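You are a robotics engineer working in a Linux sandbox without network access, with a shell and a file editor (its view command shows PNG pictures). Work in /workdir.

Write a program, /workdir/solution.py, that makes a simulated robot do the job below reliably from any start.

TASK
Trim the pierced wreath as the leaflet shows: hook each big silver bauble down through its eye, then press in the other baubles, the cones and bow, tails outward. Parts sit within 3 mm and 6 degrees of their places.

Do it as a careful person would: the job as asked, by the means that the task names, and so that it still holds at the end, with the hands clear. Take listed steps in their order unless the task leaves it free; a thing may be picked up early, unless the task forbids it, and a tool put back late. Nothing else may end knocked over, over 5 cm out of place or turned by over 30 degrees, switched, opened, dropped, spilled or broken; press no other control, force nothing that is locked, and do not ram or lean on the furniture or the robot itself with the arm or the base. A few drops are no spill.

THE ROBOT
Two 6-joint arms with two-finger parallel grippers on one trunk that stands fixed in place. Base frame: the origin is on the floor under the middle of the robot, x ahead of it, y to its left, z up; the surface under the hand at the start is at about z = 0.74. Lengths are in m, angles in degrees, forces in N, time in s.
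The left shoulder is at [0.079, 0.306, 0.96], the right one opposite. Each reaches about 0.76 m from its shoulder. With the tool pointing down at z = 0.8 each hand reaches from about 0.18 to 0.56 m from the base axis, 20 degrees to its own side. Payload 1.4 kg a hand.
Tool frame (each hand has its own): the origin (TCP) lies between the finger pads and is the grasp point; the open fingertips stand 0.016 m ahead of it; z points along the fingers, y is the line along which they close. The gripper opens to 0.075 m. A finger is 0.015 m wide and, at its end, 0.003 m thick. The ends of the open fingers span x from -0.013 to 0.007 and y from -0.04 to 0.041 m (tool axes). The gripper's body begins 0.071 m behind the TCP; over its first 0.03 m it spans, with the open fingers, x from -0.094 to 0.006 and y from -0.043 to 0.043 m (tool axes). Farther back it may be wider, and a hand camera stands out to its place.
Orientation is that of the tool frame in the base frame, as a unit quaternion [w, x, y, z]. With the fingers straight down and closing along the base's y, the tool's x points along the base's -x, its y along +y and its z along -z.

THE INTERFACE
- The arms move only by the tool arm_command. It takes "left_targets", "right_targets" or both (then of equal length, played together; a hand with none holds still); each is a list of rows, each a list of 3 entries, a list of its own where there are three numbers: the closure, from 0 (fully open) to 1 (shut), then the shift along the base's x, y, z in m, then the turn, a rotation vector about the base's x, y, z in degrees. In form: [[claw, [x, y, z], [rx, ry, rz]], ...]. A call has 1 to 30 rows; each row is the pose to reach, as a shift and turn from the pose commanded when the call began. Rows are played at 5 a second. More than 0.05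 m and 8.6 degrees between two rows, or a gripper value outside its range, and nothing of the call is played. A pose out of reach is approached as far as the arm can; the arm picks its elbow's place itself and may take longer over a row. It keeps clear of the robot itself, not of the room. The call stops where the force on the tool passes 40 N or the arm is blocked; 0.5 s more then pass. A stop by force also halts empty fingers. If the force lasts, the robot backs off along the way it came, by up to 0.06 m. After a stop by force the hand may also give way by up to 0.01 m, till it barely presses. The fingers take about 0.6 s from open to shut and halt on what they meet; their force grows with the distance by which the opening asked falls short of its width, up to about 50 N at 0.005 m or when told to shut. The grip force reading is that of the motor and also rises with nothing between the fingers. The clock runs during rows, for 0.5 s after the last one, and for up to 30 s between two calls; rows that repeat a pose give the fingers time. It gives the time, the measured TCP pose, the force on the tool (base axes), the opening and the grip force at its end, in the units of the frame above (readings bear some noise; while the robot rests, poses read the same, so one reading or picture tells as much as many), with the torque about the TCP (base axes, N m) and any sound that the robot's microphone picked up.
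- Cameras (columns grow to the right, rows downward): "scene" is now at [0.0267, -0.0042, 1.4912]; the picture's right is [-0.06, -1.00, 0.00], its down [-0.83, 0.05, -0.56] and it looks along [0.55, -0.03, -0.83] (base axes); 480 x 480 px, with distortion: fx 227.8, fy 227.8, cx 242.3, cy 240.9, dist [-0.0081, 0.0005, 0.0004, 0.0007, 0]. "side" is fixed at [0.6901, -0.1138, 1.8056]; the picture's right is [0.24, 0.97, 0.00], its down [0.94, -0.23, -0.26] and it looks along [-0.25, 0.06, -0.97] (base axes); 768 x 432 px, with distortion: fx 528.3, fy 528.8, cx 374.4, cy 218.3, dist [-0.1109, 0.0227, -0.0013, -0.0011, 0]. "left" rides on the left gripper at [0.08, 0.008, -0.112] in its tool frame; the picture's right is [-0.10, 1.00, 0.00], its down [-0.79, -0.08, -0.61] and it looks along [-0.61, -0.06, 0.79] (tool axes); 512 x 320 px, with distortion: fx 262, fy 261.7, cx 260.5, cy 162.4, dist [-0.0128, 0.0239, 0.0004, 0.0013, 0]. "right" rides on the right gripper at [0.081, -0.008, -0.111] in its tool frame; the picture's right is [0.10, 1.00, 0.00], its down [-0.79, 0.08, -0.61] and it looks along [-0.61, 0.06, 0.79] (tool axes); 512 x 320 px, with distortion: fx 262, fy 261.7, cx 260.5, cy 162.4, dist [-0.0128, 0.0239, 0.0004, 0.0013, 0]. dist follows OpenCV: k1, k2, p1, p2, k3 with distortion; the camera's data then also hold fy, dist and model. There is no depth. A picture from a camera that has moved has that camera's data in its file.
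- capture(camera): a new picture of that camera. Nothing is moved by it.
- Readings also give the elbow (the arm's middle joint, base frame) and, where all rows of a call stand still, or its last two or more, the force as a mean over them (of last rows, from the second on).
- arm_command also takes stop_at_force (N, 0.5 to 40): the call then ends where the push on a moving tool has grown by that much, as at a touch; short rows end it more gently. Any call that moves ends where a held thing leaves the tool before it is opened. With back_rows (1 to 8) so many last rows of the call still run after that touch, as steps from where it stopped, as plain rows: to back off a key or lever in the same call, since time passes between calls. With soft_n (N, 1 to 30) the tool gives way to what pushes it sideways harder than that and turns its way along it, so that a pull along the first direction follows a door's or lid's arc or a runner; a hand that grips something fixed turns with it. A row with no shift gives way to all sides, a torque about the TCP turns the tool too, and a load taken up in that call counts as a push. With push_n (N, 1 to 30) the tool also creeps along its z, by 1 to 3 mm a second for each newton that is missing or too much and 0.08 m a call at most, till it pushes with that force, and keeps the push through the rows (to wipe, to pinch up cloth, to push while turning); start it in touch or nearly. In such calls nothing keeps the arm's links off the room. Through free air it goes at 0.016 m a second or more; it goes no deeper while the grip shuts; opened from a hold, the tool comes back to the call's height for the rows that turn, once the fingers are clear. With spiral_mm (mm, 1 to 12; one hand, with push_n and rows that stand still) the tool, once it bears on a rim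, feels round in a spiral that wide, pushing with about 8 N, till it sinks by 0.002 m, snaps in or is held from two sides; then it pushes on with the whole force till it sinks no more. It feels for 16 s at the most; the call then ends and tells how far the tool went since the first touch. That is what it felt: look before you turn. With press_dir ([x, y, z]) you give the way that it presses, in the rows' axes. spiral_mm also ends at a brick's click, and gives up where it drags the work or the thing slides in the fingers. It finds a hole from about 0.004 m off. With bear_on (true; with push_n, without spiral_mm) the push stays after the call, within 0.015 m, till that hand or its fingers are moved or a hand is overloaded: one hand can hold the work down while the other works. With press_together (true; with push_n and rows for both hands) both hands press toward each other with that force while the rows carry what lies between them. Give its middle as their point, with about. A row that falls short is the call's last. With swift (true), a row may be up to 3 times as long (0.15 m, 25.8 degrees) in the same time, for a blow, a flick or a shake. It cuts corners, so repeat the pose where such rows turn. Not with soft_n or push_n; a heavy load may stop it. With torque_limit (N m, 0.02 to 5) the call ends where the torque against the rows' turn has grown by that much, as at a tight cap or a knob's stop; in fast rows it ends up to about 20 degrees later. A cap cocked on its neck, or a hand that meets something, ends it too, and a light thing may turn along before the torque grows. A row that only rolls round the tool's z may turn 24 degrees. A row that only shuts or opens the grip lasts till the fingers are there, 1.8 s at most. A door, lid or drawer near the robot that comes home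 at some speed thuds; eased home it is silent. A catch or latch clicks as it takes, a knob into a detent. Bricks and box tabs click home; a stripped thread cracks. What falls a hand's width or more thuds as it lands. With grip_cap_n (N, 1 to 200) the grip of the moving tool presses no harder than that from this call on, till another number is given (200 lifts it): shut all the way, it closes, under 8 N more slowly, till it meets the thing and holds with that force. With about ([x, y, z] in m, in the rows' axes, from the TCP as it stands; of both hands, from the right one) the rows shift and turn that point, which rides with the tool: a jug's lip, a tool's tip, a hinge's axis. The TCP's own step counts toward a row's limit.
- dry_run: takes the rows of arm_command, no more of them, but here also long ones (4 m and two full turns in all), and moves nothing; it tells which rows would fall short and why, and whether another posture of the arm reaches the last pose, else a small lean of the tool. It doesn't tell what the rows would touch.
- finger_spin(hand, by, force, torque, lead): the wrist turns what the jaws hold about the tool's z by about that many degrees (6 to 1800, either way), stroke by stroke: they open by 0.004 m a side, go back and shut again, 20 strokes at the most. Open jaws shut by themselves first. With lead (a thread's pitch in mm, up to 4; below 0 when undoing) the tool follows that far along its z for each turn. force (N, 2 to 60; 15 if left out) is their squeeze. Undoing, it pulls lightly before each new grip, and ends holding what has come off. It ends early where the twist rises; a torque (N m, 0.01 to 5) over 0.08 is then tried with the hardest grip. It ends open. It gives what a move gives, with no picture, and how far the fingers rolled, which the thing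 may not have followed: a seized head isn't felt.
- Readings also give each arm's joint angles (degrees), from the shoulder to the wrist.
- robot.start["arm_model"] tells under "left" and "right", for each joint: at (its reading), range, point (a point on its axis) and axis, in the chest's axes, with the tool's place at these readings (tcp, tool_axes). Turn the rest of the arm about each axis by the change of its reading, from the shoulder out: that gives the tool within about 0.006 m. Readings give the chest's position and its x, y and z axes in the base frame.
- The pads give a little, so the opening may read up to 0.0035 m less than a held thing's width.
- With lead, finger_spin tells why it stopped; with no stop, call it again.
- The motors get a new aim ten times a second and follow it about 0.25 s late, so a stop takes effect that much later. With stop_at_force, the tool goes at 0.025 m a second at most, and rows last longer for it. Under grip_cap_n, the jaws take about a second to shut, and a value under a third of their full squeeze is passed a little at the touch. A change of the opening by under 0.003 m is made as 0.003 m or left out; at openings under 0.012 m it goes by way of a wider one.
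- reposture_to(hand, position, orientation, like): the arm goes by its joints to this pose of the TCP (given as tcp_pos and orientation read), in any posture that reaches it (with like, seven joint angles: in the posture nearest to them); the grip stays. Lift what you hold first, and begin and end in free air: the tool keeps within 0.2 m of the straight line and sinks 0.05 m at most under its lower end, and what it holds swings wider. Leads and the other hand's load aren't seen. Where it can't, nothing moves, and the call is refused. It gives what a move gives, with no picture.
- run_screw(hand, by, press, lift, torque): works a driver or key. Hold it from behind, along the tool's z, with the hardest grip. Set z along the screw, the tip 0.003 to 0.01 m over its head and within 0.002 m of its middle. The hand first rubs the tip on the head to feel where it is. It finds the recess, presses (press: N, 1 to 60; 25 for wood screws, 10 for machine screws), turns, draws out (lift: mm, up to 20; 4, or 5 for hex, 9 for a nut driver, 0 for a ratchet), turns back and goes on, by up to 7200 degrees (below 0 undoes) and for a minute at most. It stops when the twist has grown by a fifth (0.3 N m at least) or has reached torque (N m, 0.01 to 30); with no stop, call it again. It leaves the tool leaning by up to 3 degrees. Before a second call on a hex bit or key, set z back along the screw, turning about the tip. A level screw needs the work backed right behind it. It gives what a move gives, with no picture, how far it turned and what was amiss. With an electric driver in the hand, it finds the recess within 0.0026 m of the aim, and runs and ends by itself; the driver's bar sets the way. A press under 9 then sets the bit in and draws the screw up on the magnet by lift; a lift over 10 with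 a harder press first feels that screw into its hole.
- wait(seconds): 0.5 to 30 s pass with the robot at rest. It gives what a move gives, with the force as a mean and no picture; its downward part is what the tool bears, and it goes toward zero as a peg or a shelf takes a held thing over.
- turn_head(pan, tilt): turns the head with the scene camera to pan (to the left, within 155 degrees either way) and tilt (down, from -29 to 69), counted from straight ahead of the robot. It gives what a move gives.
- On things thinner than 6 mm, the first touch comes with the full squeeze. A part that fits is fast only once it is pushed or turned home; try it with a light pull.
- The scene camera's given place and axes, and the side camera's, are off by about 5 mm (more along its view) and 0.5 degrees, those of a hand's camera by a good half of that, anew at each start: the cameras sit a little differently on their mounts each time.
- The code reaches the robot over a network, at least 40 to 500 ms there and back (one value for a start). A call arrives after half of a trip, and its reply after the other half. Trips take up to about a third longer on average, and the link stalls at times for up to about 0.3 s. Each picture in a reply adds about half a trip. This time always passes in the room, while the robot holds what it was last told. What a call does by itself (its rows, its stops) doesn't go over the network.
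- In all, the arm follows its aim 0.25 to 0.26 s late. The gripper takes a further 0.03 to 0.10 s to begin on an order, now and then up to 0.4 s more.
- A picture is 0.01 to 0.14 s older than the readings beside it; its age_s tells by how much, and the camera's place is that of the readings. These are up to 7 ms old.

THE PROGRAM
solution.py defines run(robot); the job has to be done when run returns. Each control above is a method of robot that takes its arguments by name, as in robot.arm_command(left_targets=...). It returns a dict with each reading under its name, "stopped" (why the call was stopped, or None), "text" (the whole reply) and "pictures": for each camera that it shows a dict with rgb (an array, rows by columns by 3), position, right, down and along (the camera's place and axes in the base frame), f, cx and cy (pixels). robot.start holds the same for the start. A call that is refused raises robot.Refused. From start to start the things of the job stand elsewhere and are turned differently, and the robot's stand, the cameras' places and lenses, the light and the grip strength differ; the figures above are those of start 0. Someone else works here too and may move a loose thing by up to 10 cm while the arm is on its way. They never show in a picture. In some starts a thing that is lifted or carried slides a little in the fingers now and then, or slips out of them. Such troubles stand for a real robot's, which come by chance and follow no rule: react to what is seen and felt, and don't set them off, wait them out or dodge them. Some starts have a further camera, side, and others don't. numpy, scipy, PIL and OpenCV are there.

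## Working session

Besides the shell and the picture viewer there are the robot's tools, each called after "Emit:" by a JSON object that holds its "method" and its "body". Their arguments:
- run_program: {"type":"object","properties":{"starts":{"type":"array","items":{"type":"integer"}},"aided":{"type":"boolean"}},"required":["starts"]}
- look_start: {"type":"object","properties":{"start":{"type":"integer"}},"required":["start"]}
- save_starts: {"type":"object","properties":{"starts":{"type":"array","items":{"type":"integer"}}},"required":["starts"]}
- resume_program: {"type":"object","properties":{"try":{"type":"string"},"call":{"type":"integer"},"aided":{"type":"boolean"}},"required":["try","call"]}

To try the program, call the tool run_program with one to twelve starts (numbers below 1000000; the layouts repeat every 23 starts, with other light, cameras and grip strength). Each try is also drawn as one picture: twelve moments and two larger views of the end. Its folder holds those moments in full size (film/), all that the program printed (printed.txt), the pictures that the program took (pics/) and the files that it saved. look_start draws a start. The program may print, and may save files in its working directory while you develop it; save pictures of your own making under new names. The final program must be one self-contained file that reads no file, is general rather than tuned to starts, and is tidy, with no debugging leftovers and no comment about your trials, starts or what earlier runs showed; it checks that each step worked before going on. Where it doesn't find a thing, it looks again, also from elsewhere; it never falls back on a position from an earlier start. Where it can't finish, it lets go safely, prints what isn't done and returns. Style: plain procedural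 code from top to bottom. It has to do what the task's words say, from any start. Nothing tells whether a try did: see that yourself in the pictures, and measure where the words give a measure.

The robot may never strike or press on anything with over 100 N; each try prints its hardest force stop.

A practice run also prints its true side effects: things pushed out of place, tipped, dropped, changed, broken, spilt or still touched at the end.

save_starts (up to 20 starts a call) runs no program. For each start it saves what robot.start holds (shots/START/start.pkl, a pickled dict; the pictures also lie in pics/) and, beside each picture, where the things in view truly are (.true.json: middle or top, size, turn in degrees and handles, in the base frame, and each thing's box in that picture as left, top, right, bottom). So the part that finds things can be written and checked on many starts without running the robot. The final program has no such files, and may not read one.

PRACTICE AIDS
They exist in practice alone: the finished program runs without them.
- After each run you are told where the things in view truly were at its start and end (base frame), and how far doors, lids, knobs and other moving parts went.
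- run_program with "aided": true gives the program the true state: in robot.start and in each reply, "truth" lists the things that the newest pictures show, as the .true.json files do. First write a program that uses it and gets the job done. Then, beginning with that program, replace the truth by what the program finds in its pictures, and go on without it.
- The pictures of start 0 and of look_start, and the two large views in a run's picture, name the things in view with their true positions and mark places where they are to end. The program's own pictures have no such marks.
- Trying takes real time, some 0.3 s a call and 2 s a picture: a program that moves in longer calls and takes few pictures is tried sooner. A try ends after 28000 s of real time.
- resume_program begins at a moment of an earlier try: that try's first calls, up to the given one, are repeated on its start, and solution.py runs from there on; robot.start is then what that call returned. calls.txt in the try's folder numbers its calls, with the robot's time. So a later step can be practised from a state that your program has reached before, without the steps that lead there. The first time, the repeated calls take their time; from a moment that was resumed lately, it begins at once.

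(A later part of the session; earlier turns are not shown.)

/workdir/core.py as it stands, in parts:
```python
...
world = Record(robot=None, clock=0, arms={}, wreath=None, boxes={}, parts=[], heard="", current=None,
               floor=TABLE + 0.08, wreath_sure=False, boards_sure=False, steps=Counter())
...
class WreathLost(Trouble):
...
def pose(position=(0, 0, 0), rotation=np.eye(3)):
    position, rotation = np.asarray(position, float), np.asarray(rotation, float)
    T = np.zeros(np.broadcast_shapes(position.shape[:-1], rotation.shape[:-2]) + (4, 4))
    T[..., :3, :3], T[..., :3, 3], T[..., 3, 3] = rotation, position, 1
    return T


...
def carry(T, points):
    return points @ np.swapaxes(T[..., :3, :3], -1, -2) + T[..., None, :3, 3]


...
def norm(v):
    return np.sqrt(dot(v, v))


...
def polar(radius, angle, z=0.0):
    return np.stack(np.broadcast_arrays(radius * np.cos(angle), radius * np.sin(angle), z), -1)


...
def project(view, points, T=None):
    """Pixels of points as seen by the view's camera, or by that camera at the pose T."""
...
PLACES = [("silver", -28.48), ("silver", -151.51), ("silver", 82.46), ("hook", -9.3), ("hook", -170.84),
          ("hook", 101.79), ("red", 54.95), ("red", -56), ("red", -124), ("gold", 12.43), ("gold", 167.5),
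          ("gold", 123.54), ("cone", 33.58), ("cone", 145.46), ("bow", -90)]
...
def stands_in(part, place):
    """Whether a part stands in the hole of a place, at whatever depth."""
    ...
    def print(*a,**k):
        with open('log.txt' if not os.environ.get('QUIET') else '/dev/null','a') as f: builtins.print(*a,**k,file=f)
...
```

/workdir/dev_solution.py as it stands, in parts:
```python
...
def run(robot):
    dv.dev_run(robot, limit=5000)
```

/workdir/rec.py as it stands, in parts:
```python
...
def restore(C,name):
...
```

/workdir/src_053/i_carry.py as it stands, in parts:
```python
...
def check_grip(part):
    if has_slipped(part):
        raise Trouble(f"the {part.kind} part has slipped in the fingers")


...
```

View /workdir/v/a.png

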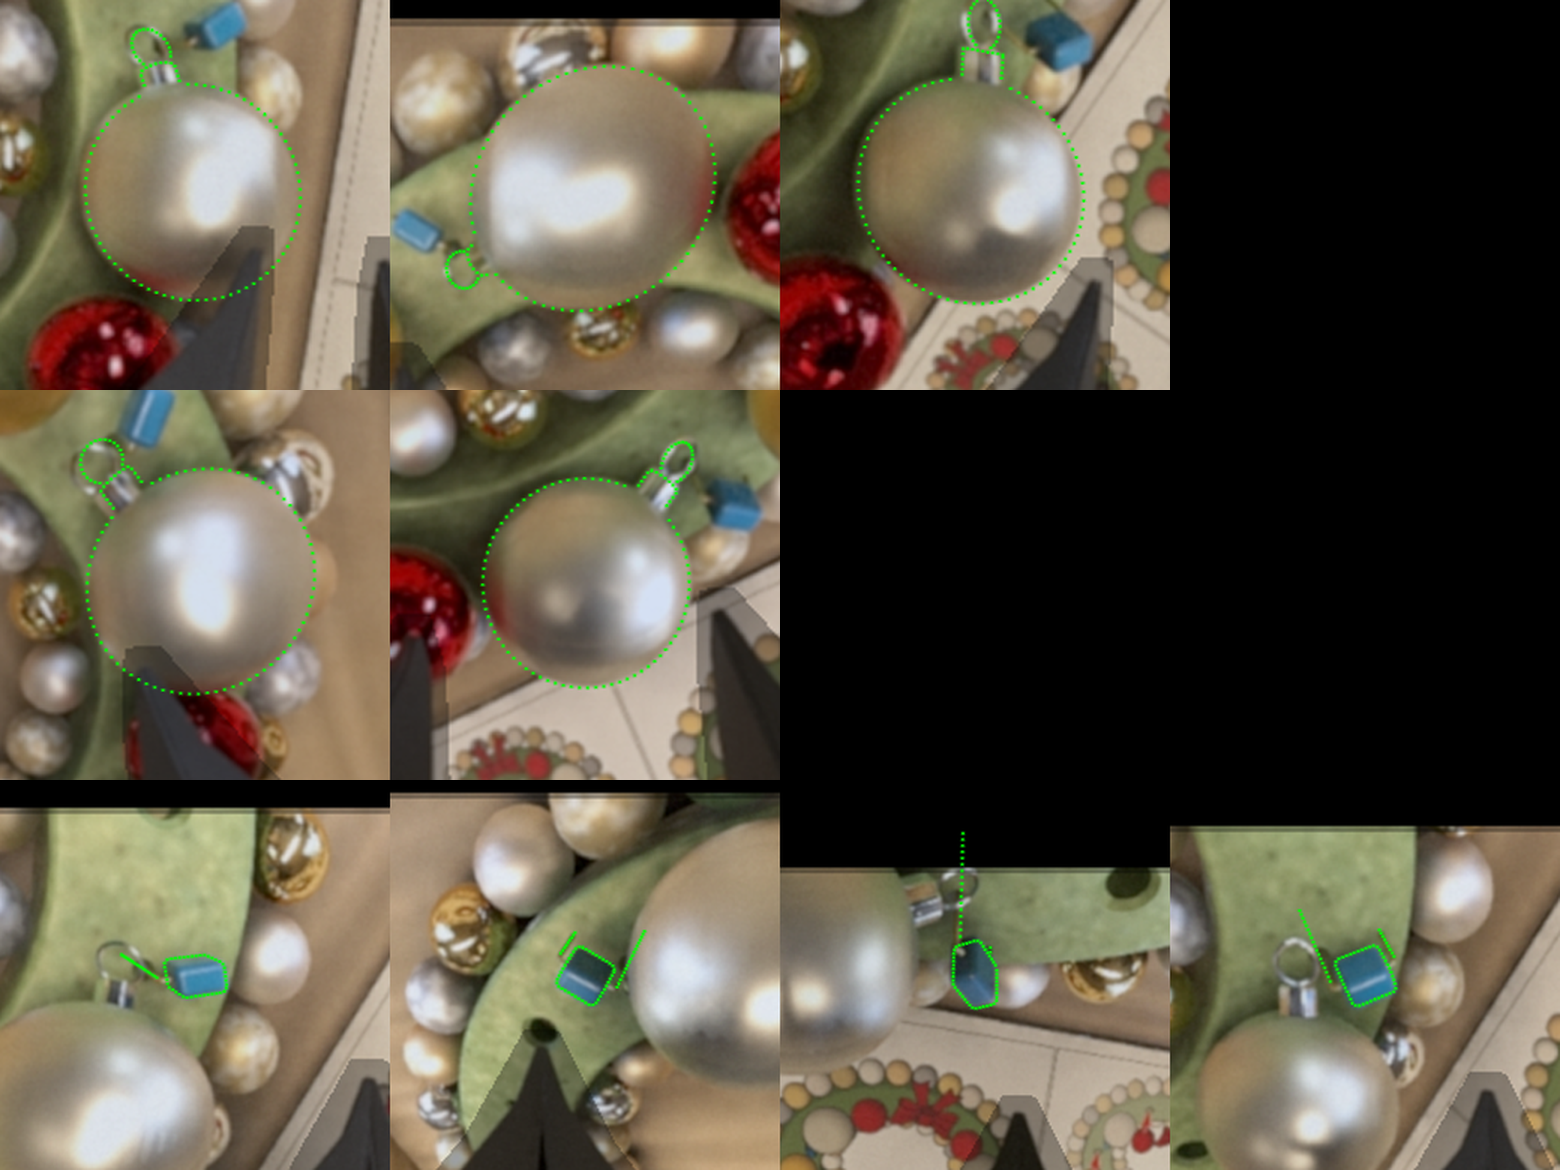

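```bash
cd /workdir && cat > t86.py <<'E'
import sys,pickle,numpy as np,cv2
import core as C, rec
rows=[]
place=int(sys.argv[1])
for f in sys.argv[2:]:
    part,T,_,truth=rec.restore(C,f)
    c=C.carry(C.world.wreath,C.polar(C.HOLE_CIRCLE,C.PLACES[place][1]*C.DEG,0.006)[None])
    ims=[]
    for v in part.views[-4:]:
        u=C.project(v,c)[0]; r=.02/C.norm(c[0]-v.pose[:3,3])*v.focal[0]; k=170/r; M=np.array([[k,0,170-k*u[0]],[0,k,170-k*u[1]]])
        ims.append(cv2.warpAffine((255*np.clip((v.rgb-12)/255,0,1)**.8).astype(np.uint8),M,(340,340),flags=cv2.INTER_CUBIC))
    rows.append(np.hstack(ims+[np.zeros((340,340,3),np.uint8)]*(4-len(ims))))
cv2.imwrite('v/a.png',np.vstack(rows)[:,:,::-1])
E
python3 t86.py 5 runs/053_start58/d_0566* runs/053_start58/d_0766* runs/053_start58/d_1280*
```

```text
(no output)
```

View /workdir/v/a.png

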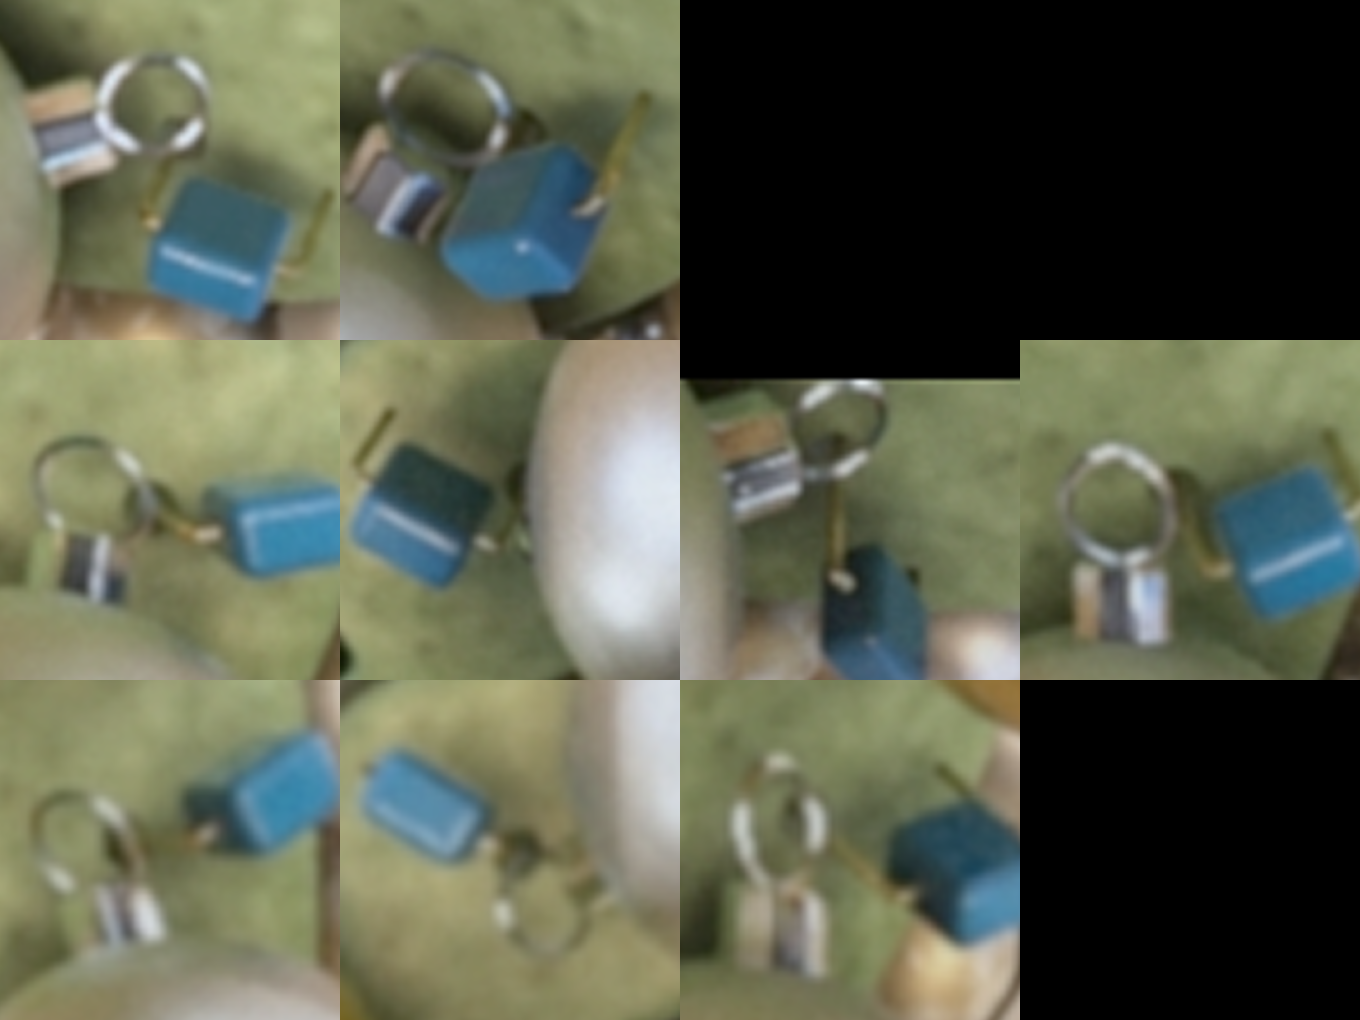

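```bash
cd /workdir && python3 - <<'E'
import core as C, rec, numpy as np
np.set_printoptions(precision=1,suppress=True)
for ck in (1217,1237,1259):
    rec.restore(C,f'runs/053_start54/ck_{ck}.pkl')
    print(ck,C.world.wreath[:3,3]*1e3)
    for p in C.world.parts:
        if p.kind=='cone': print('  ',p.pose[:3,3]*1e3,p.pose[:3,2],p.place,p.presses,p.snapped,p.failures,C.stands_in(p,12),p is C.world.current)
E
grep -n "STEP place 12 n 1237" -A22 runs/053_start54/log.txt | cut -c1-170; sed -n '/^def play/,/^def follow/p' src/a_base.py
```

```text
1217 [516.6  35.1 769.2]
   [ 648.1 -395.2  750.1] [0.6 0.8 0. ] None 0 False 0 False False
   [577.2 -59.4 785.5] [0.1 0.  1. ] None 0 False 1 True True
1237 [516.6  35.1 769.2]
   [ 648.1 -395.2  750.1] [0.6 0.8 0. ] None 0 False 0 False False
   [577.5 -59.1 785.3] [0. 0. 1.] None 1 False 2 True True
1259 [514.4  33.7 769.2]
   [ 648.1 -395.2  750.1] [0.6 0.8 0. ] None 0 False 0 False False
794:STEP place 12 n 1237 t 2850
795-      MOVED ['pine', 'cone'] [0.573, -0.058, 0.78] 124.0 3 -> [0.573, -0.059, 0.78] 124.0 0 n 1238
796-  register right [0.5  0.38] [45 40] [ 0.64 -1.11 -0.63 -0.09  0.   -0.05]
797-  register right [0. 0.] [0. 0.] [-0.  0. -0.  0.  0. -0.]
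798-  examine cone [577.7  -59.93 783.5 ] z [0.   0.03 1.  ] [32.  0.] [115.   0.] proof 0 ('TRUE', [0.573, -0.059, 0.78], 124.0, 0)
799-  register right [0. 0.] [0. 0.] [ 0.  0. -0.  0.  0.  0.]
800-  examine cone [577.87 -59.65 783.33] z [0.   0.02 1.  ] [38.  0.] [192.   0.] proof 0 ('TRUE', [0.573, -0.059, 0.78], 124.0, 0)
801-  candidate cone [573.5  -63.75 780.24] 0.81 1 True
802-  candidate cone [ 601.67 -233.54  769.57] 0.62 1 True
803-  candidate cone [ 591.23 -217.04  778.06] 0.53 1 True
804-  candidate cone [ 625.57 -267.49  769.3 ] 0.45 1 False
805-  candidate cone [605.49 -12.2  787.1 ] 0.25 1 False
806-  register right [0. 0.] [0. 0.] [-0. -0. -0. -0. -0.  0.]
807-  register right [0.32 0.19] [86 61] [-0.42 -0.52 -0.62 -0.05  0.    0.04]
808-the wreath is not where it was
809-  wreath again [0.77 0.65] [512.49  32.59] [516.63  35.08]
810-  wreath again [0.88 0.7 ] [514.39  33.67] [512.49  32.59]
811-STEP place 12 n 1259 t 2900
812-  examine cone [ 649.7  -395.27  748.89] z [ 0.58  0.81 -0.01] [71. 64.] [150.  68.] proof 110 ('TRUE', [0.644, -0.395, 0.753], 145.0, 90)
813-  examine cone [ 646.83 -396.99  750.75] z [0.55 0.84 0.03] [89. 71.] [226.  89.] proof 121 ('TRUE', [0.644, -0.395, 0.753], 145.0, 90)
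814-  examine cone [ 646.89 -396.38  750.67] z [0.54 0.84 0.04] [127.  80.] [302. 116.] proof 108 ('TRUE', [0.644, -0.395, 0.753], 145.0, 90)
815-  examine cone [ 647.17 -395.68  750.49] z [ 0.54  0.84 -0.01] [118.  76.] [303. 108.] proof 126 ('TRUE', [0.644, -0.395, 0.753], 144.0, 90)
816-  examine cone [ 645.19 -396.02  752.77] z [0.58 0.82 0.01] [168.  87.] [303. 115.] proof 146 ('TRUE', [0.644, -0.395, 0.753], 144.0, 90)
def play(arm, aims, **options):
    """Send joint aims as rows."""
    aims = np.clip(aims, np.minimum(LIMITS[0] - 2 * DEG, arm.aim), np.maximum(LIMITS[1] + 2 * DEG, arm.aim))
    for first in range(0, len(aims), 30):
        steps = difference(forward(arm, aims[first:first + 30]), forward(arm, arm.aim))
        rows = [[arm.claw, step[:3].tolist(), (step[3:] / DEG).tolist()] for step in steps]
        try:
            reply = world.robot.arm_command(**{arm.name + "_targets": rows}, **options)
        except world.robot.Refused as refusal:
            raise Trouble(f"the {arm.name} arm refused a move: {refusal}") from refusal
        arm.aim = aims[first:first + 30][-1]
        take_readings(reply)
        short = [key for key in reply if "out of reach" in key]
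        if reply["stopped"] or short:
            anchor()
            raise Trouble(f"the {arm.name} arm stopped: {reply['stopped'] or reply[short[0]]}")


def ramp(arm, start, end, pace=1.0):
    """Evenly spaced joint angles from start to end, each within a row's reach of the one before."""
    steps = np.diff(forward(arm, np.linspace(start, end, 9)), axis=0)
    length = max(norm(steps[:, :3, 3]).max() / 0.04, norm(steps[:, :3, :3].reshape(-1, 9)).max() / (10 * DEG))
    return list(np.linspace(start, end, int(8 * length / pace) + 2)[1:])


def follow(arm, waypoints):
```

```bash
cd /workdir && python3 lg.py 053_start48 318 520 | cut -c1-140 | grep -v -E "^   ~(red|gold|cone|eyed)" | head -60; python3 lg.py 053_start48 660 1100 s | cut -c1-140 | head -30
```

```text
S 3 n 318 t 779
 examine hook [227.8 -15.4 746.2] z [0.54 -0.84 0.03] [74 36 16] [84 36 18] proof 92 T221,0,744/33/90
 off [-162.2 164.3 -40.5 76 48.2 0] False False
 plan cost 7 edges 97674 legs [(L,19,12,1.4),(put,0,12,1.1),(L,19,4,1.0),(R,8,pass,2.0),(put,0,1,1.5)]
 before the grip [0.1 1.9 -0.1 -0 0 0.8] [31 17 8] [33 18 9]
 at grip [-0.8 1.4 0.2 0.4 0.3 -0.2] n=334 gap 28.2
 closed on 19.4 n=335 gap 18.7
   ~hook 221,0,744/33/90>279,159,772/-82/90 n337
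the left arm stopped: stopped in row 17 (left hand): the held thing left the tool; the commanded pose is now the measured one
S 3 n 341 t 839
S 3 n 348 t 856
 examine hook [387.4 -85 736.8] z [0.98 -0 -0.18] [0 1 0] [55 18 5] proof -25 T279,159,772/-82/90
 examine hook [388.3 -90.4 737.3] z [0.15 0.7 -0.69] [0 6 3] [92 37 18] proof -43 T279,159,772/-82/90
the hook part is not where it was
S 3 n 357 t 877
 examine hook [215.8 130.2 744.6] z [-0.98 0.19 -0.01] [84 35 13] [91 35 18] proof 77 T233,128,744/-101/90
 off [-183.5 296.3 -40.5 -17.2 -88.3 0] False False
 plan cost 5.7 edges 102281 legs [(L,19,12,1.5),(R,8,pass,2.4),(put,0,4,1.8)]
 before the grip [-0.1 0.5 0 -0 0 -0.1] [33 18 9] [35 18 9]
 slid [-2.2 1.7 0.5]
   ~hook 279,159,772/-82/90>279,161,772/-87/90 n378
 at grip [-1.2 0.9 0.6 0.2 0.2 0.1] n=380 gap 28.1
 closed on 19.4 n=381 gap 18.5
   ~hook 233,128,744/-101/90>15,199,50/30/90 n383
the left arm stopped: stopped in row 8 (left hand): the held thing left the tool; the commanded pose is now the measured one
S 3 n 387 t 949
S 3 n 394 t 967
 examine hook [396.1 -59.7 743.3] z [0.5 -0.48 -0.72] [0 0 0] [39 18 0] proof -24 T279,161,772/-87/90
 examine hook [389.5 -63.5 743] z [1 0.03 -0.02] [0 0 0] [61 14 15] proof -38 T279,161,772/-87/90
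the hook part is not where it was
S 3 n 405 t 992
 examine hook [292.3 160.3 771.9] z [1 0.05 -0.01] [79 35 17] [100 36 18] proof 80 T279,161,772/-87/90
 off [-104.8 326.2 -13 -4.1 89.9 -0] False False
 plan cost 6.8 edges 114789 legs [(L,19,1,1.0),(put,0,1,1.0),(L,19,15,1.2),(R,8,pass,2.3),(put,0,5,1.2)]
 before the grip [0.7 -0.1 0 0.1 -0 -0.5] [32 18 8] [33 18 9]
 at grip [-0.3 0.7 0.2 0.1 -0 -0.2] n=417 gap 28.1 [thud,,thud]
 closed on 19.4 n=418 gap 18.7 [thud,,thud]
   ~hook 279,161,772/-87/90>385,213,772/-32/90 n420
the left arm stopped: stopped in row 18 (left hand): the held thing left the tool; the commanded pose is now the measured one
S 3 n 424 t 1038
S 3 n 431 t 1056
 examine hook [370.7 -64.7 743.9] z [1 0.02 0] [0 0 0] [115 7 3] proof -6 T385,213,772/-32/90
 examine hook [370.5 -69.7 744] z [0.99 -0.13 -0] [0 1 0] [146 11 14] proof -18 T385,213,772/-32/90
the hook part is not where it was
S 3 n 438 t 1075
 examine hook [227.3 225.2 745] z [0.91 0.4 -0.02] [81 35 18] [102 35 18] proof 62 T215,219,744/114/90
 off [-173.9 408.4 -40.5 -36.3 82.4 -0] False False
 plan cost 6.6 edges 108893 legs [(L,19,13,1.2),(put,0,13,1.2),(L,19,15,1.2),(R,8,pass,1.7),(put,0,2,1.4)]
 before the grip [0.4 -0.8 0 0.1 -0 -0.1] [29 18 9] [33 18 9]
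 at grip [1.7 -0.7 0.5 -0.3 -0.4 0.1] n=452 gap 28.1 [thud,,thud]
   ~hook 215,219,744/114/90>215,221,744/126/82 n453
 closed on 19.4 n=453 gap 18.7 [thud,,thud]
   ~hook 215,221,744/126/82>374,186,778/-19/82 n458
 above [0.1 -0.2 -0.2 -0.3 -0.4 -0.2] n=458 gap 18.7
 sunk [-2.3 -0.5 -4.2 -1.2 0.3 0.1] stays 4.2 n=461 gap 18.7
 bears [-2.3 0.2 -5 -1.4 0.3 0.2] n=462 gap 18.7
   ~hook 374,186,778/-19/82>374,186,787/-22/84 n464
the hook part does not go in
S 3 n 465 t 1148
 plan cost 5.1 edges 112319 legs [(put,0,14,1.2),(L,19,9,1.1),(R,8,pass,1.6),(put,0,2,1.2)]
S 5 n 660 t 1630
no hook part is to be found
S 5 n 709 t 1752
no hook part is to be found
S 5 n 751 t 1864
no hook part is to be found
S 5 n 802 t 2009
no hook part is to be found
S 5 n 859 t 2159
no hook part is to be found
S 5 n 919 t 2334
no hook part is to be found
S 5 n 965 t 2461
no hook part is to be found
S 5 n 1008 t 2572
no hook part is to be found
S 5 n 1063 t 2731
no hook part is to be found
```

```bash
cd /workdir && sed -n '/^def follow/,$p' src/a_base.py; grep -E "^ *(33[5-8]|38[1-4]|41[89]|42[01])\b" runs/053_start48/calls.txt | cut -c1-260
```

```text
def follow(arm, waypoints):
    """Pass through joint waypoints, leading each joint by its friction."""
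    aims, q = [arm.aim], arm.q
    for goal in waypoints:
        way = np.sign(goal - q) * (np.abs(goal - q) > 0.1 * DEG)
        aims += ramp(arm, aims[-1], goal + friction_lag(arm, goal, way))
        arm.way, slid, q = way, np.abs(goal - q) > 2 * DEG, goal
    play(arm, aims[1:] + aims[-1:] * 2)
    for _ in range(2):
        if (np.abs(arm.aim - arm.q - arm.lag_bias) > friction_lag(arm, arm.q, 1.3) - arm.lag_bias + 0.3 * DEG).any():
            play(arm, aims[-1:] * 2)
    arm.lean, arm.leads = np.where(slid & UNLOADED, arm.way, arm.lean), np.zeros((3, 6))
    miss = np.clip(arm.aim - arm.q - friction_lag(arm, arm.q, arm.way), -0.5 * DEG, 0.5 * DEG) * slid
    arm.lag_bias = arm.lag_bias + 0.1 * miss * ~UNLOADED
    arm.lag_scale = np.clip(arm.lag_scale + 0.1 * miss * arm.way / DEG, 0.5, 1.8)


def joint_distance(a, b):
    return norm((b - a) * [1.5, 1.5, 1, 0.6, 0.6, 0.4])


def detours(arm, goal):
    """Joint angles over and behind the two ends of a move, through which it may lead."""
    nodes = []
    for q in (arm.q, goal, (arm.q + goal) / 2):
        tool = true_tool(arm, q)
        nodes += [joints_for(arm, shifted(tool, rise * way)) for rise in (0.05, 0.11) for way in (UP, -tool[:3, 2])]
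        nodes += [q - [0, lift * DEG, 0, 0, 0, 0] for lift in (12, 30)]
        nodes.append(np.r_[q[0], arm.park[1:4], 0, q[5]])
    return [tuple(q) for q in nodes if joint_room(q) > 0]


def explore(start, goal, is_free):
    """Grow trees of random free moves from both ends till they meet; gives the path, or None."""
    trees = [{start: [start]}, {goal: [goal]}]
    for attempt in range(700):
        own, other = trees if attempt % 2 else trees[::-1]
        target = random.uniform(*LIMITS)
        near = min(own, key=partial(joint_distance, target))
        new = tuple(near + (target - near) * min(1, random.uniform(0.1, 0.7) / joint_distance(target, near)))
        if is_free(near, new):
            own[new] = own[near] + [new]
            if is_free(new, across := min(other, key=partial(joint_distance, np.array(new)))):
                path = own[new] + other[across][::-1]
                return path[::-1] if path[0] == goal else path
    return None


def route(arm, goal):
    """Waypoints on which the arm and what it holds keep clear of everything."""
    if joint_room(goal) < 0:
        raise Trouble(f"the {arm.name} arm does not reach")
    start, end = tuple(arm.q), tuple(goal)
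    at_ends = np.minimum(room_at(arm, np.array([start, end])), 0.015)[..., None]
    slopes = 0.03 + 2 * np.maximum(-at_ends, 0)

    @cache
    def is_free(a, b):
        path = np.linspace(a, b, int(joint_distance(np.array(a), b) / (1.5 * DEG)) + 3)
        wanted = (at_ends + slopes * np.array([joint_distance(arm.q, path), joint_distance(goal, path)])).min(1)
        wanted = np.minimum(wanted, 0.025) - 0.002
        return all((room_at(arm, path[some]) > wanted[:, some]).all() for some in (slice(3, None, 8), slice(None)))

    if is_free(start, end):
        return [goal]
    paths = [(start, *via, end) for count in (1, 2) for via in itertools.permutations(detours(arm, goal), count)]
    paths.sort(key=lambda path: (joint_distance(np.array(path[1:]), path[:-1]) + 0.05).sum())
    path = next((path for path in paths if all(map(is_free, path, path[1:]))), None) or explore(start, end, is_free)
    if not path:
        raise Trouble(f"no free way for the {arm.name} arm")
    waypoints = [start]
    while waypoints[-1] != end:
        waypoints.append(next(node for node in path[::-1] if is_free(waypoints[-1], node)))
    return np.array(waypoints[1:])


def travel(arm, goal):
    follow(arm, route(arm, goal))
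    if arm.adrift:
        anchor()
        follow(arm, [goal])


def set_fingers(arm, gap, **options):
    arm.claw = float(np.clip(1 - gap / OPENING, 0, 1))
    play(arm, [arm.aim] * 4, **options)


def other_arm(arm):
    return world.arms["left" if arm.name == "right" else "right"]


def is_parked(arm):
    return np.abs(arm.q - arm.park).max() < 5 * DEG


def park(arm):
    if not is_parked(arm):
        travel(arm, arm.park)


def make_way(arm, goal, room=0.02):
    """Park the other arm if it is near the way of this one."""
    spheres = arm_spheres(arm, np.linspace(arm.q, goal, 8), arm.gap).reshape(-1, 4)
    if (distance_to_arm(spheres[:, :3], other_arm(arm)) - spheres[:, 3]).min() < room:
        park(other_arm(arm))


def start_arms():
    for name, side in (("left", 1), ("right", -1)):
        world.arms[name] = Record(name=name, shoulder=np.array([0.06, 0.3 * side, 0.96]), errors=ERROR_MEAN.copy(),
                                  park=np.array([55 * side, -12, 100, 75, 0, 0]) * DEG, claw=0.0, q=None, adrift=False,
                                  way=np.zeros(6), lean=np.zeros(6), leads=np.zeros((3, 6)),
                                  lag_bias=np.zeros(6), lag_scale=np.ones(6), gains=np.ones(3, np.float32))
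    take_readings(world.robot.start)
    for arm in world.arms.values():
        make_view(world.robot.start["pictures"][arm.name], arm)
335 825.5 s arm_command
336 828.5 s arm_command
337 833.5 s arm_command
338 835.0 s wait
381 937.1 s arm_command
382 939.8 s arm_command
383 943.5 s arm_command
384 944.9 s wait
418 1025.3 s arm_command
419 1028.1 s arm_command
420 1033.2 s arm_command
421 1034.7 s wait
```

```bash
cd /workdir && cat > t87.py <<'E'
import sys,re,subprocess,glob
for d in sorted(glob.glob('runs/04[0-9]_start*')+glob.glob('runs/05[0-9]_start*')):
    t=subprocess.run(['python3','lg.py',d.split('/')[1]],capture_output=True,text=True).stdout
    L=t.split('\n'); n19=sum('closed on 19.4' in l for l in L); out=[]
    for i,l in enumerate(L):
        if 'held thing left' in l or 'has slipped' in l:
            c=[x for x in L[:i] if 'closed on' in x][-1:]
            mv=[x for x in L[max(i-3,0):i] if '~' in x][-1:]
            out.append('     '+(c[0].strip()[:36] if c else '')+' | '+(mv[0].strip() if mv else L[i-1][:30])+' | '+re.sub(r'.*(row \d+).*',r'\1',l)[:30])
    if out: print(d[5:],'leg grips',n19); print('\n'.join(out))
E
python3 t87.py
```

```text
043_start0 leg grips 0
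     closed on 56.9 n=297 gap 55.4 | ~eyed 326,-161,836/99/65>323,-156,824/102/61 n326 | row 4
043_start12 leg grips 8
     closed on 19.4 n=203 gap 17.7 | ~hook 293,-1,883/7/25>212,-81,745/74/85 n214 | row 1
043_start16 leg grips 4
     closed on 19.4 n=209 gap 18 [snap] | ~hook 215,288,744/72/90>397,282,772/58/90 n212 | row 10
     closed on 19.4 n=576 gap 18 | ~hook++ 398,61,744/-45/90>393,69,744/-45/90 n594 | row 10
043_start18 leg grips 3
     closed on 19.4 n=468 gap 17.8 | ~hook 409,92,745/-40/86>456,-35,774/-145/90 n470 | row 17
     closed on 19.4 n=468 gap 17.8 | ~hook 600,347,744/-31/90>587,342,744/-5/90 n521 | row 1
045_start0 leg grips 7
     closed on 19.4 n=205 gap 18 | ~hook 316,228,745/77/91>56,311,4/95/90 n214 | X 0 (35,2) l tilt 3 gap 18 d[-
045_start12 leg grips 6
     closed on 19.4 n=23 gap 18 | ~hook 419,230,744/-65/90>422,222,744/-70/90 n66 | X 12 (35,2) l tilt 14 FAIL ow 
     closed on 19.4 n=268 gap 18.4 | ~hook 553,301,744/52/90>610,123,749/180/90 n274 | X 12 (12,0) l tilt 8 gap 18.4 
045_start16 leg grips 8
     closed on 19.4 n=272 gap 18.3 | ~hook 573,281,744/-10/90>569,276,744/15/90 n279 | X 16 (12,0) l tilt 16 gap 18.3
045_start18 leg grips 7
     closed on 19.4 n=21 gap 18.5 | ~hook 492,282,744/-68/90>450,322,744/-136/90 n29 | X 18 (12,0) l tilt 6 gap 18.5 
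045_start2 leg grips 5
     closed on 19.4 n=87 gap 18 | ~hook 222,-1,744/42/87>308,25,774/-161/90 n95 | X 2 (35,0) l tilt 12 gap 18 d[
     closed on 19.4 n=124 gap 18 [thud] | ~hook 232,127,744/-99/87>235,129,744/-110/90 n132 | X 2 (35,2) l tilt 14 gap 18 FA
     closed on 19.4 n=156 gap 18.4 [thud] | ~hook 235,130,744/-110/90>229,132,755/-93/115 n192 | X 2 (12,2) l tilt 13 FAIL ow 1
046_start23 leg grips 5
     closed on 7.9 n=485 gap 0 | ~hook 508,-14,866/-110/37>574,-9,744/-7/89 n500 | row 4
     closed on 19.4 n=636 gap 18.4 | ~hook 365,168,744/-21/90>369,152,755/172/115 n671 | row 2
046_start24 leg grips 4
     closed on 56.9 n=347 gap 55.4 | ~hook 263,188,744/53/90>274,180,762/-93/180 n409 | row 2
     closed on 56.9 n=347 gap 55.4 | ~hook 274,180,762/-93/180>269,183,762/-93/180 n432 | row 2
     closed on 19.4 n=695 gap 17.6 [snap] | ~hook 618,363,746/113/87>705,340,744/-70/90 n697 | row 3
046_start26 leg grips 12
     closed on 19.4 n=429 gap 17.7 | ~hook 640,232,744/66/86>578,167,770/-58/86 n431 | row 7
     closed on 19.4 n=429 gap 17.7 | ~hook 578,167,770/-58/86>576,159,778/61/115 n483 | row 3
     closed on 19.4 n=886 gap 17.9 | ~hook 505,30,762/-156/177>485,7,762/73/180 n887 | row 7
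     closed on 19.4 n=996 gap 0.3 | ~hook 504,-17,762/67/180>510,-25,763/67/180 n1039 | row 1
     closed on 19.4 n=996 gap 0.3 | ~hook 432,181,744/-29/90>429,178,744/-8/90 n1192 | row 3
046_start27 leg grips 7
     closed on 19.4 n=363 gap 18.5 [snap] | ~hook 262,168,744/7/90>270,170,744/-26/90 n397 | row 4
     closed on 19.4 n=363 gap 18.5 [snap] | ~hook 270,170,744/-26/90>259,149,762/17/180 n424 | row 4
     closed on 7.9 n=579 gap 7 | ~hook 258,136,763/73/178>263,127,763/72/180 n633 | row 1
046_start29 leg grips 10
     closed on 56.9 n=405 gap 55.4 | ~hook 482,290,744/57/90>485,296,744/-122/90 n464 | row 3
     closed on 19.4 n=899 gap 18.2 | ~hook 369,-94,744/-114/86>395,-17,780/-6/130 n901 | row 6
046_start31 leg grips 11
     closed on 19.4 n=465 gap 18.1 | ~hook 480,49,861/43/73>522,11,744/153/90 n475 | row 9
     closed on 19.4 n=688 gap 17.6 [snap] | ~hook 674,254,744/-90/85>359,-109,744/-153/90 n692 | row 6
     closed on 19.4 n=728 gap 18.3 | ~hook 339,150,745/23/91>342,149,744/4/90 n773 | row 2
     closed on 19.4 n=799 gap 18.1 | ~hook 342,149,744/4/90>454,39,751/-39/99 n801 | row 21
046_start33 leg grips 8
     closed on 7.9 n=665 gap 6.9 | ~hook 546,141,744/-157/90>554,148,744/-162/90 n719 | row 2
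     closed on 7.9 n=665 gap 6.9 | ~hook 554,148,744/-162/90>545,145,744/-161/90 n742 | row 3
     closed on 7.9 n=665 gap 6.9 | ~hook 545,145,744/-161/90>551,148,744/-167/90 n773 | row 4
     closed on 7.9 n=1114 gap 6.9 [snap] | ~hook 554,170,744/-169/90>547,162,744/-167/89 n1229 | row 2
     closed on 7.9 n=1114 gap 6.9 [snap] | ~hook 547,162,744/-167/89>539,159,744/-166/89 n1259 | row 4
     closed on 7.9 n=1114 gap 6.9 [snap] | ~hook 539,159,744/-166/89>547,165,744/-160/90 n1305 | row 2
     closed on 7.9 n=1114 gap 6.9 [snap] | ~hook 547,165,744/-160/90>539,160,744/169/90 n1331 | row 4
046_start34 leg grips 5
     closed on 19.4 n=422 gap 18 | ~hook 521,-9,835/-105/62>459,1,762/86/180 n432 | row 3
050_start35 leg grips 8
     closed on 19.4 n=244 gap 18.4 | ~hook 419,230,744/-65/90>397,252,772/162/90 n246 | row 10
     closed on 19.4 n=279 gap 18.5 | ~hook 237,257,746/0/90>453,239,744/-67/90 n281 | row 5
050_start36 leg grips 2
     closed on 26.5 n=1192 gap 25.6 [snap | ~cone 432,-158,782/152/1>432,-157,780/135/0 n1261 | row 5
050_start37 leg grips 10
     closed on 19.4 n=773 gap 18.2 [snap] | ~hook 616,345,744/114/87>596,53,772/-119/87 n776 | row 13
050_start42 leg grips 6
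     closed on 7.9 n=370 gap 6.8 | ~hook 569,264,744/139/90>576,260,744/131/90 n492 | row 3
     closed on 7.9 n=605 gap 6.8 | ~hook+ 514,206,772/-94/25>513,207,773/-96/24 n606 | row 10
     closed on 19.4 n=763 gap 18.7 [snap] | ~hook 328,428,745/-13/87>362,-20,762/160/180 n765 | row 18
050_start43 leg grips 7
     closed on 19.4 n=413 gap 18.4 | ~hook 287,-59,744/52/90>332,38,774/-65/90 n415 | row 25
050_start45 leg grips 4
     closed on 19.4 n=400 gap 18.4 [snap] | ~hook 616,300,744/40/90>382,313,772/6/90 n402 | row 11
053_start47 leg grips 9
     closed on 19.4 n=903 gap 18.5 | ~hook++ 575,122,779/-34/4>578,124,776/-50/2 n906 | row 6
053_start48 leg grips 6
     closed on 19.4 n=335 gap 18.7 | ~hook 221,0,744/33/90>279,159,772/-82/90 n337 | row 17
     closed on 19.4 n=381 gap 18.5 | ~hook 233,128,744/-101/90>15,199,50/30/90 n383 | row 8
     closed on 19.4 n=418 gap 18.7 [thud, | ~hook 279,161,772/-87/90>385,213,772/-32/90 n420 | row 18
053_start52 leg grips 7
     closed on 26.5 n=2260 gap 25.4 [snap | ~gold 499,-47,783/-91/0>500,-46,784/-91/0 n2304 | row 4
     closed on 26.5 n=2329 gap 25 | ~cone 538,-35,781/-164/0>536,-38,780/-163/0 n2366 | row 5
053_start54 leg grips 7
     closed on 19.4 n=664 gap 18.5 | ~hook 494,50,884/-50/96>492,39,744/-41/90 n680 | row 2
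     closed on 26.5 n=1184 gap 25.5 | ~cone 578,-57,781/124/0>573,-58,780/124/3 n1233 | row 5
```

```bash
cd /workdir && python3 lg.py 053_start49 347 700 | cut -c1-150 | grep -v -E "^   ~(red|gold|cone|eyed)|^ (examine|before|swung|strokes)" | head -80; sed -n '/^def distance_to_wreath/,/^def take_readings/p' src/a_base.py
```

```text
S 3 n 347 t 806
 off [28.9 254.4 -40.5 42.2 79.5 0] False False
 plan cost 12.3 edges 67010 legs [(L,19,37,3.0),(put,0,37,2.2),(R,19,1,1.0),(L,8,pass,2.3),(put,0,53,3.8)]
the hook part has moved
S 3 n 370 t 857
 off [32.8 253.9 -43.4 42.9 79.1 0] False False
 plan cost 0 edges 66075 legs
 no plan at start 0 at goal 4154
 plan cost 0 edges 66812 legs
 no plan at start 0 at goal 3627
 stroke left gain 0.184 0.255 tilt 36 [-42.8 25.9 0] to [-35 20.6 9.1 -34.8 20.6 8.2 -35.3 20.9 8.2] grip cost 4 [2.2 2.2 2.2]
 at grip [0.8 -1 0.2 0.4 0.4 -0.2] n=389 gap 0
   ~hook 652,234,744/62/90>620,249,744/69/90 n392
 raked [-4 2 -5] n=392 gap 0
S 3 n 395 t 914
 off [0.1 271.4 -40.5 30.4 84.7 0] False False
 plan cost 10.9 edges 87976 legs [(L,19,31,1.9),(put,0,31,1.9),(R,19,8,1.1),(L,8,pass,1.9),(put,0,49,4.2)]
 at grip [-0.4 0.1 2.3 0.1 0.1 0.2] n=426 gap 28.1
 closed on 19.4 n=427 gap 18.4
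   ~hook 620,249,744/69/90>373,-155,749/22/88 n434
 above [0.3 0.4 -0.2 -0.2 -0.1 0.1] n=434 gap 18.4
   ~hook 373,-155,749/22/88>371,-153,744/22/88 n436
 sunk [0.1 0.4 -0.3 -0.2 -0.1 0.2] stays 0.3 n=436 gap 18.4
 bears [-0.4 1 -0.4 -0.1 -0 0.1] n=437 gap 18.4
 left at [0.3 -1 0.4 0.1 0 -0.1]
S 3 n 442 t 1011
 off [-256.3 -150.7 -40.5 85.1 29.4 -0] False False
 plan cost 6.8 edges 106439 legs [(R,19,5,1.0),(L,8,pass,1.9),(put,0,51,3.9)]
 at grip [0.4 -0.1 0.8 0.6 -1.4 -0] n=471 gap 28.4
 closed on 19.4 n=472 gap 18.4
   ~hook 371,-153,744/22/88>453,277,878/-146/94 n475
 to pass [0.6 0.5 0.1 0.2 0.7 -0.7] [63 3 4] [68 6 8] proof 0 T322,115,744/-25/90
   ~hook 453,277,878/-146/94>453,279,880/-146/94 n486
 at grip [0.2 -0.1 0.3 0.1 -0.5 0.7] n=487 gap 21.2
 closed on 7.9 n=488 gap 7
   ~hook 453,279,880/-146/94>453,277,880/-145/93 n491
S 3 n 493 t 1120
 plan cost 4 edges 4802 legs [(put,0,52,3.9)]
   ~hook 453,277,880/-145/93>622,-11,809/28/1 n496
 in hand [2.1 0.7 -2.8 1.5 1 1.6] [0 28 6] [1 31 7] proof 25 doubt [0.7 1] T322,115,744/-25/90
 eye [-1.4 -0.5 -0.6] [92 8 20] [129 18 24] proof 5
   ~hook 622,-11,809/28/1>631,-13,799/30/2 n507
 above [0.2 -0.5 0.5 -0.2 0.2 0.2] n=507 gap 7
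   ~hook 631,-13,799/30/2>629,-12,791/30/2 n509
 sunk [0.4 -0.7 3.7 -0.3 0 0.2] stays -0.7 n=509 gap 7
   ~hook 629,-12,791/30/2>632,-14,784/30/2 n510
 bears 2 [-1 -0.1 -9.4 -0 0.6 0.2] n=511 gap 7
   ~hook 632,-14,784/30/2>630,-13,775/30/2 n512
 press 8 n=512 gap 7
   ~hook 630,-13,775/30/2>631,-13,769/30/2 n513
 press 14 n=513 gap 7 [snap]
 left at [0.7 1.1 -4.8 0.3 -0.6 -0.1]
S 3 n 519 t 1184
the hook part is not where it was
S 3 n 542 t 1247
 off [-0.4 0.5 -0.7 1.3 -4.2 -0] True False
the hook part has moved
S 3 n 552 t 1279
 off [-0.4 0.4 -1.2 -2.5 -1 0] True False
the hook part has moved
S 3 n 572 t 1322
 off [-0.9 0.2 -0.8 -2.5 -2 0] True False
 plan cost 0 edges 51826 legs
 no plan at start 0 at goal 203
 plan cost 0 edges 47191 legs
 no plan at start 0 at goal 199
there is no room to grip the hook part in its place
S 3 n 582 t 1349
 off [0.5 1.4 -2 1.1 -4.6 -0] True False
the hook part has moved
S 3 n 593 t 1372
 off [-0.7 0.8 -0.6 -0.5 -2.2 0] True False
 poke from [-1.2 -0.3 -3.6 0.1 -0.1 0.2] n=614 gap 0
 press 8 n=619 gap 0
 press 14 n=620 gap 0
 press 19 n=621 gap 0
 press 19 n=622 gap 0
 press 19 n=623 gap 0
S 3 n 627 t 1454
 off [-1 0.4 -1 -1.5 -2 0] True True
def distance_to_wreath(points):
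    radius = norm(points[..., :2] - world.wreath[:2, 3])
    side, above = np.abs(radius - 0.115) - 0.039, points[..., 2] - WREATH_TOP + 0.013
    return np.hypot(np.maximum(side, 0), np.maximum(above, 0)) - 0.013


def distance_to_room(points, parts, far=0.03):
    """How far points are from the fixed things, the wreath and the spheres of the given parts, up to far."""
    distance, columns = np.full(len(points), far), np.ascontiguousarray(points.T)
    things = [(T[:3, 3], np.abs(T[:3, :3]) @ half, partial(distance_to_box, box=(T, half)))
              for T, half in (*BODY, *world.boxes.values())]
    things += [(spheres[0, :3], (np.abs(spheres[:, :3] - spheres[0, :3]) + spheres[:, 3:]).max(0),
                partial(distance_to_spheres, spheres=spheres)) for spheres in parts]
    if world.wreath is not None:
        things.append((world.wreath[:3, 3], np.array([0.17, 0.17, 0.001]) + UP * 0.015, distance_to_wreath))
    for centre, half, measure in things:
        near = np.flatnonzero(np.abs(columns[1] - centre[1]) < half[1] + far)
        for axis in (2, 0):
            near = near[np.abs(columns[axis, near] - centre[axis]) < half[axis] + far]
        if len(near):
            distance[near] = np.minimum(distance[near], measure(points[near]))
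    return distance


def distance_to_arm(points, arm):
    body = arm_spheres(arm, arm.q, arm.gap, load_spheres(arm))
    return distance_to_spheres(points, body[(body[:, 3] > 0.005) | (np.arange(len(body)) % 5 == 0)] + [0, 0, 0, 0.025])


def margins(spheres, arm):
    """How far each set of an arm's spheres keeps from the floor set for it, and from the room and the other arm."""
    points = spheres[..., :3].reshape(-1, 3)
    around = np.minimum(distance_to_room(points, part_spheres(), 0.1), distance_to_arm(points, other_arm(arm)))
    return (np.reshape([points[:, 2] - world.floor, around], (2,) + spheres.shape[:-1]) - spheres[..., 3]).min(-1)


def load_spheres(arm):
    held = [placed(part.in_hand, part.shape.spheres) for part in world.parts if part.holder is arm]
    return held[0] if held else None


def room_at(arm, q):
    return margins(arm_spheres(arm, q, arm.gap, load_spheres(arm)), arm)


# ---------------------------------------------------------------- moving

def take_readings(reply):
```

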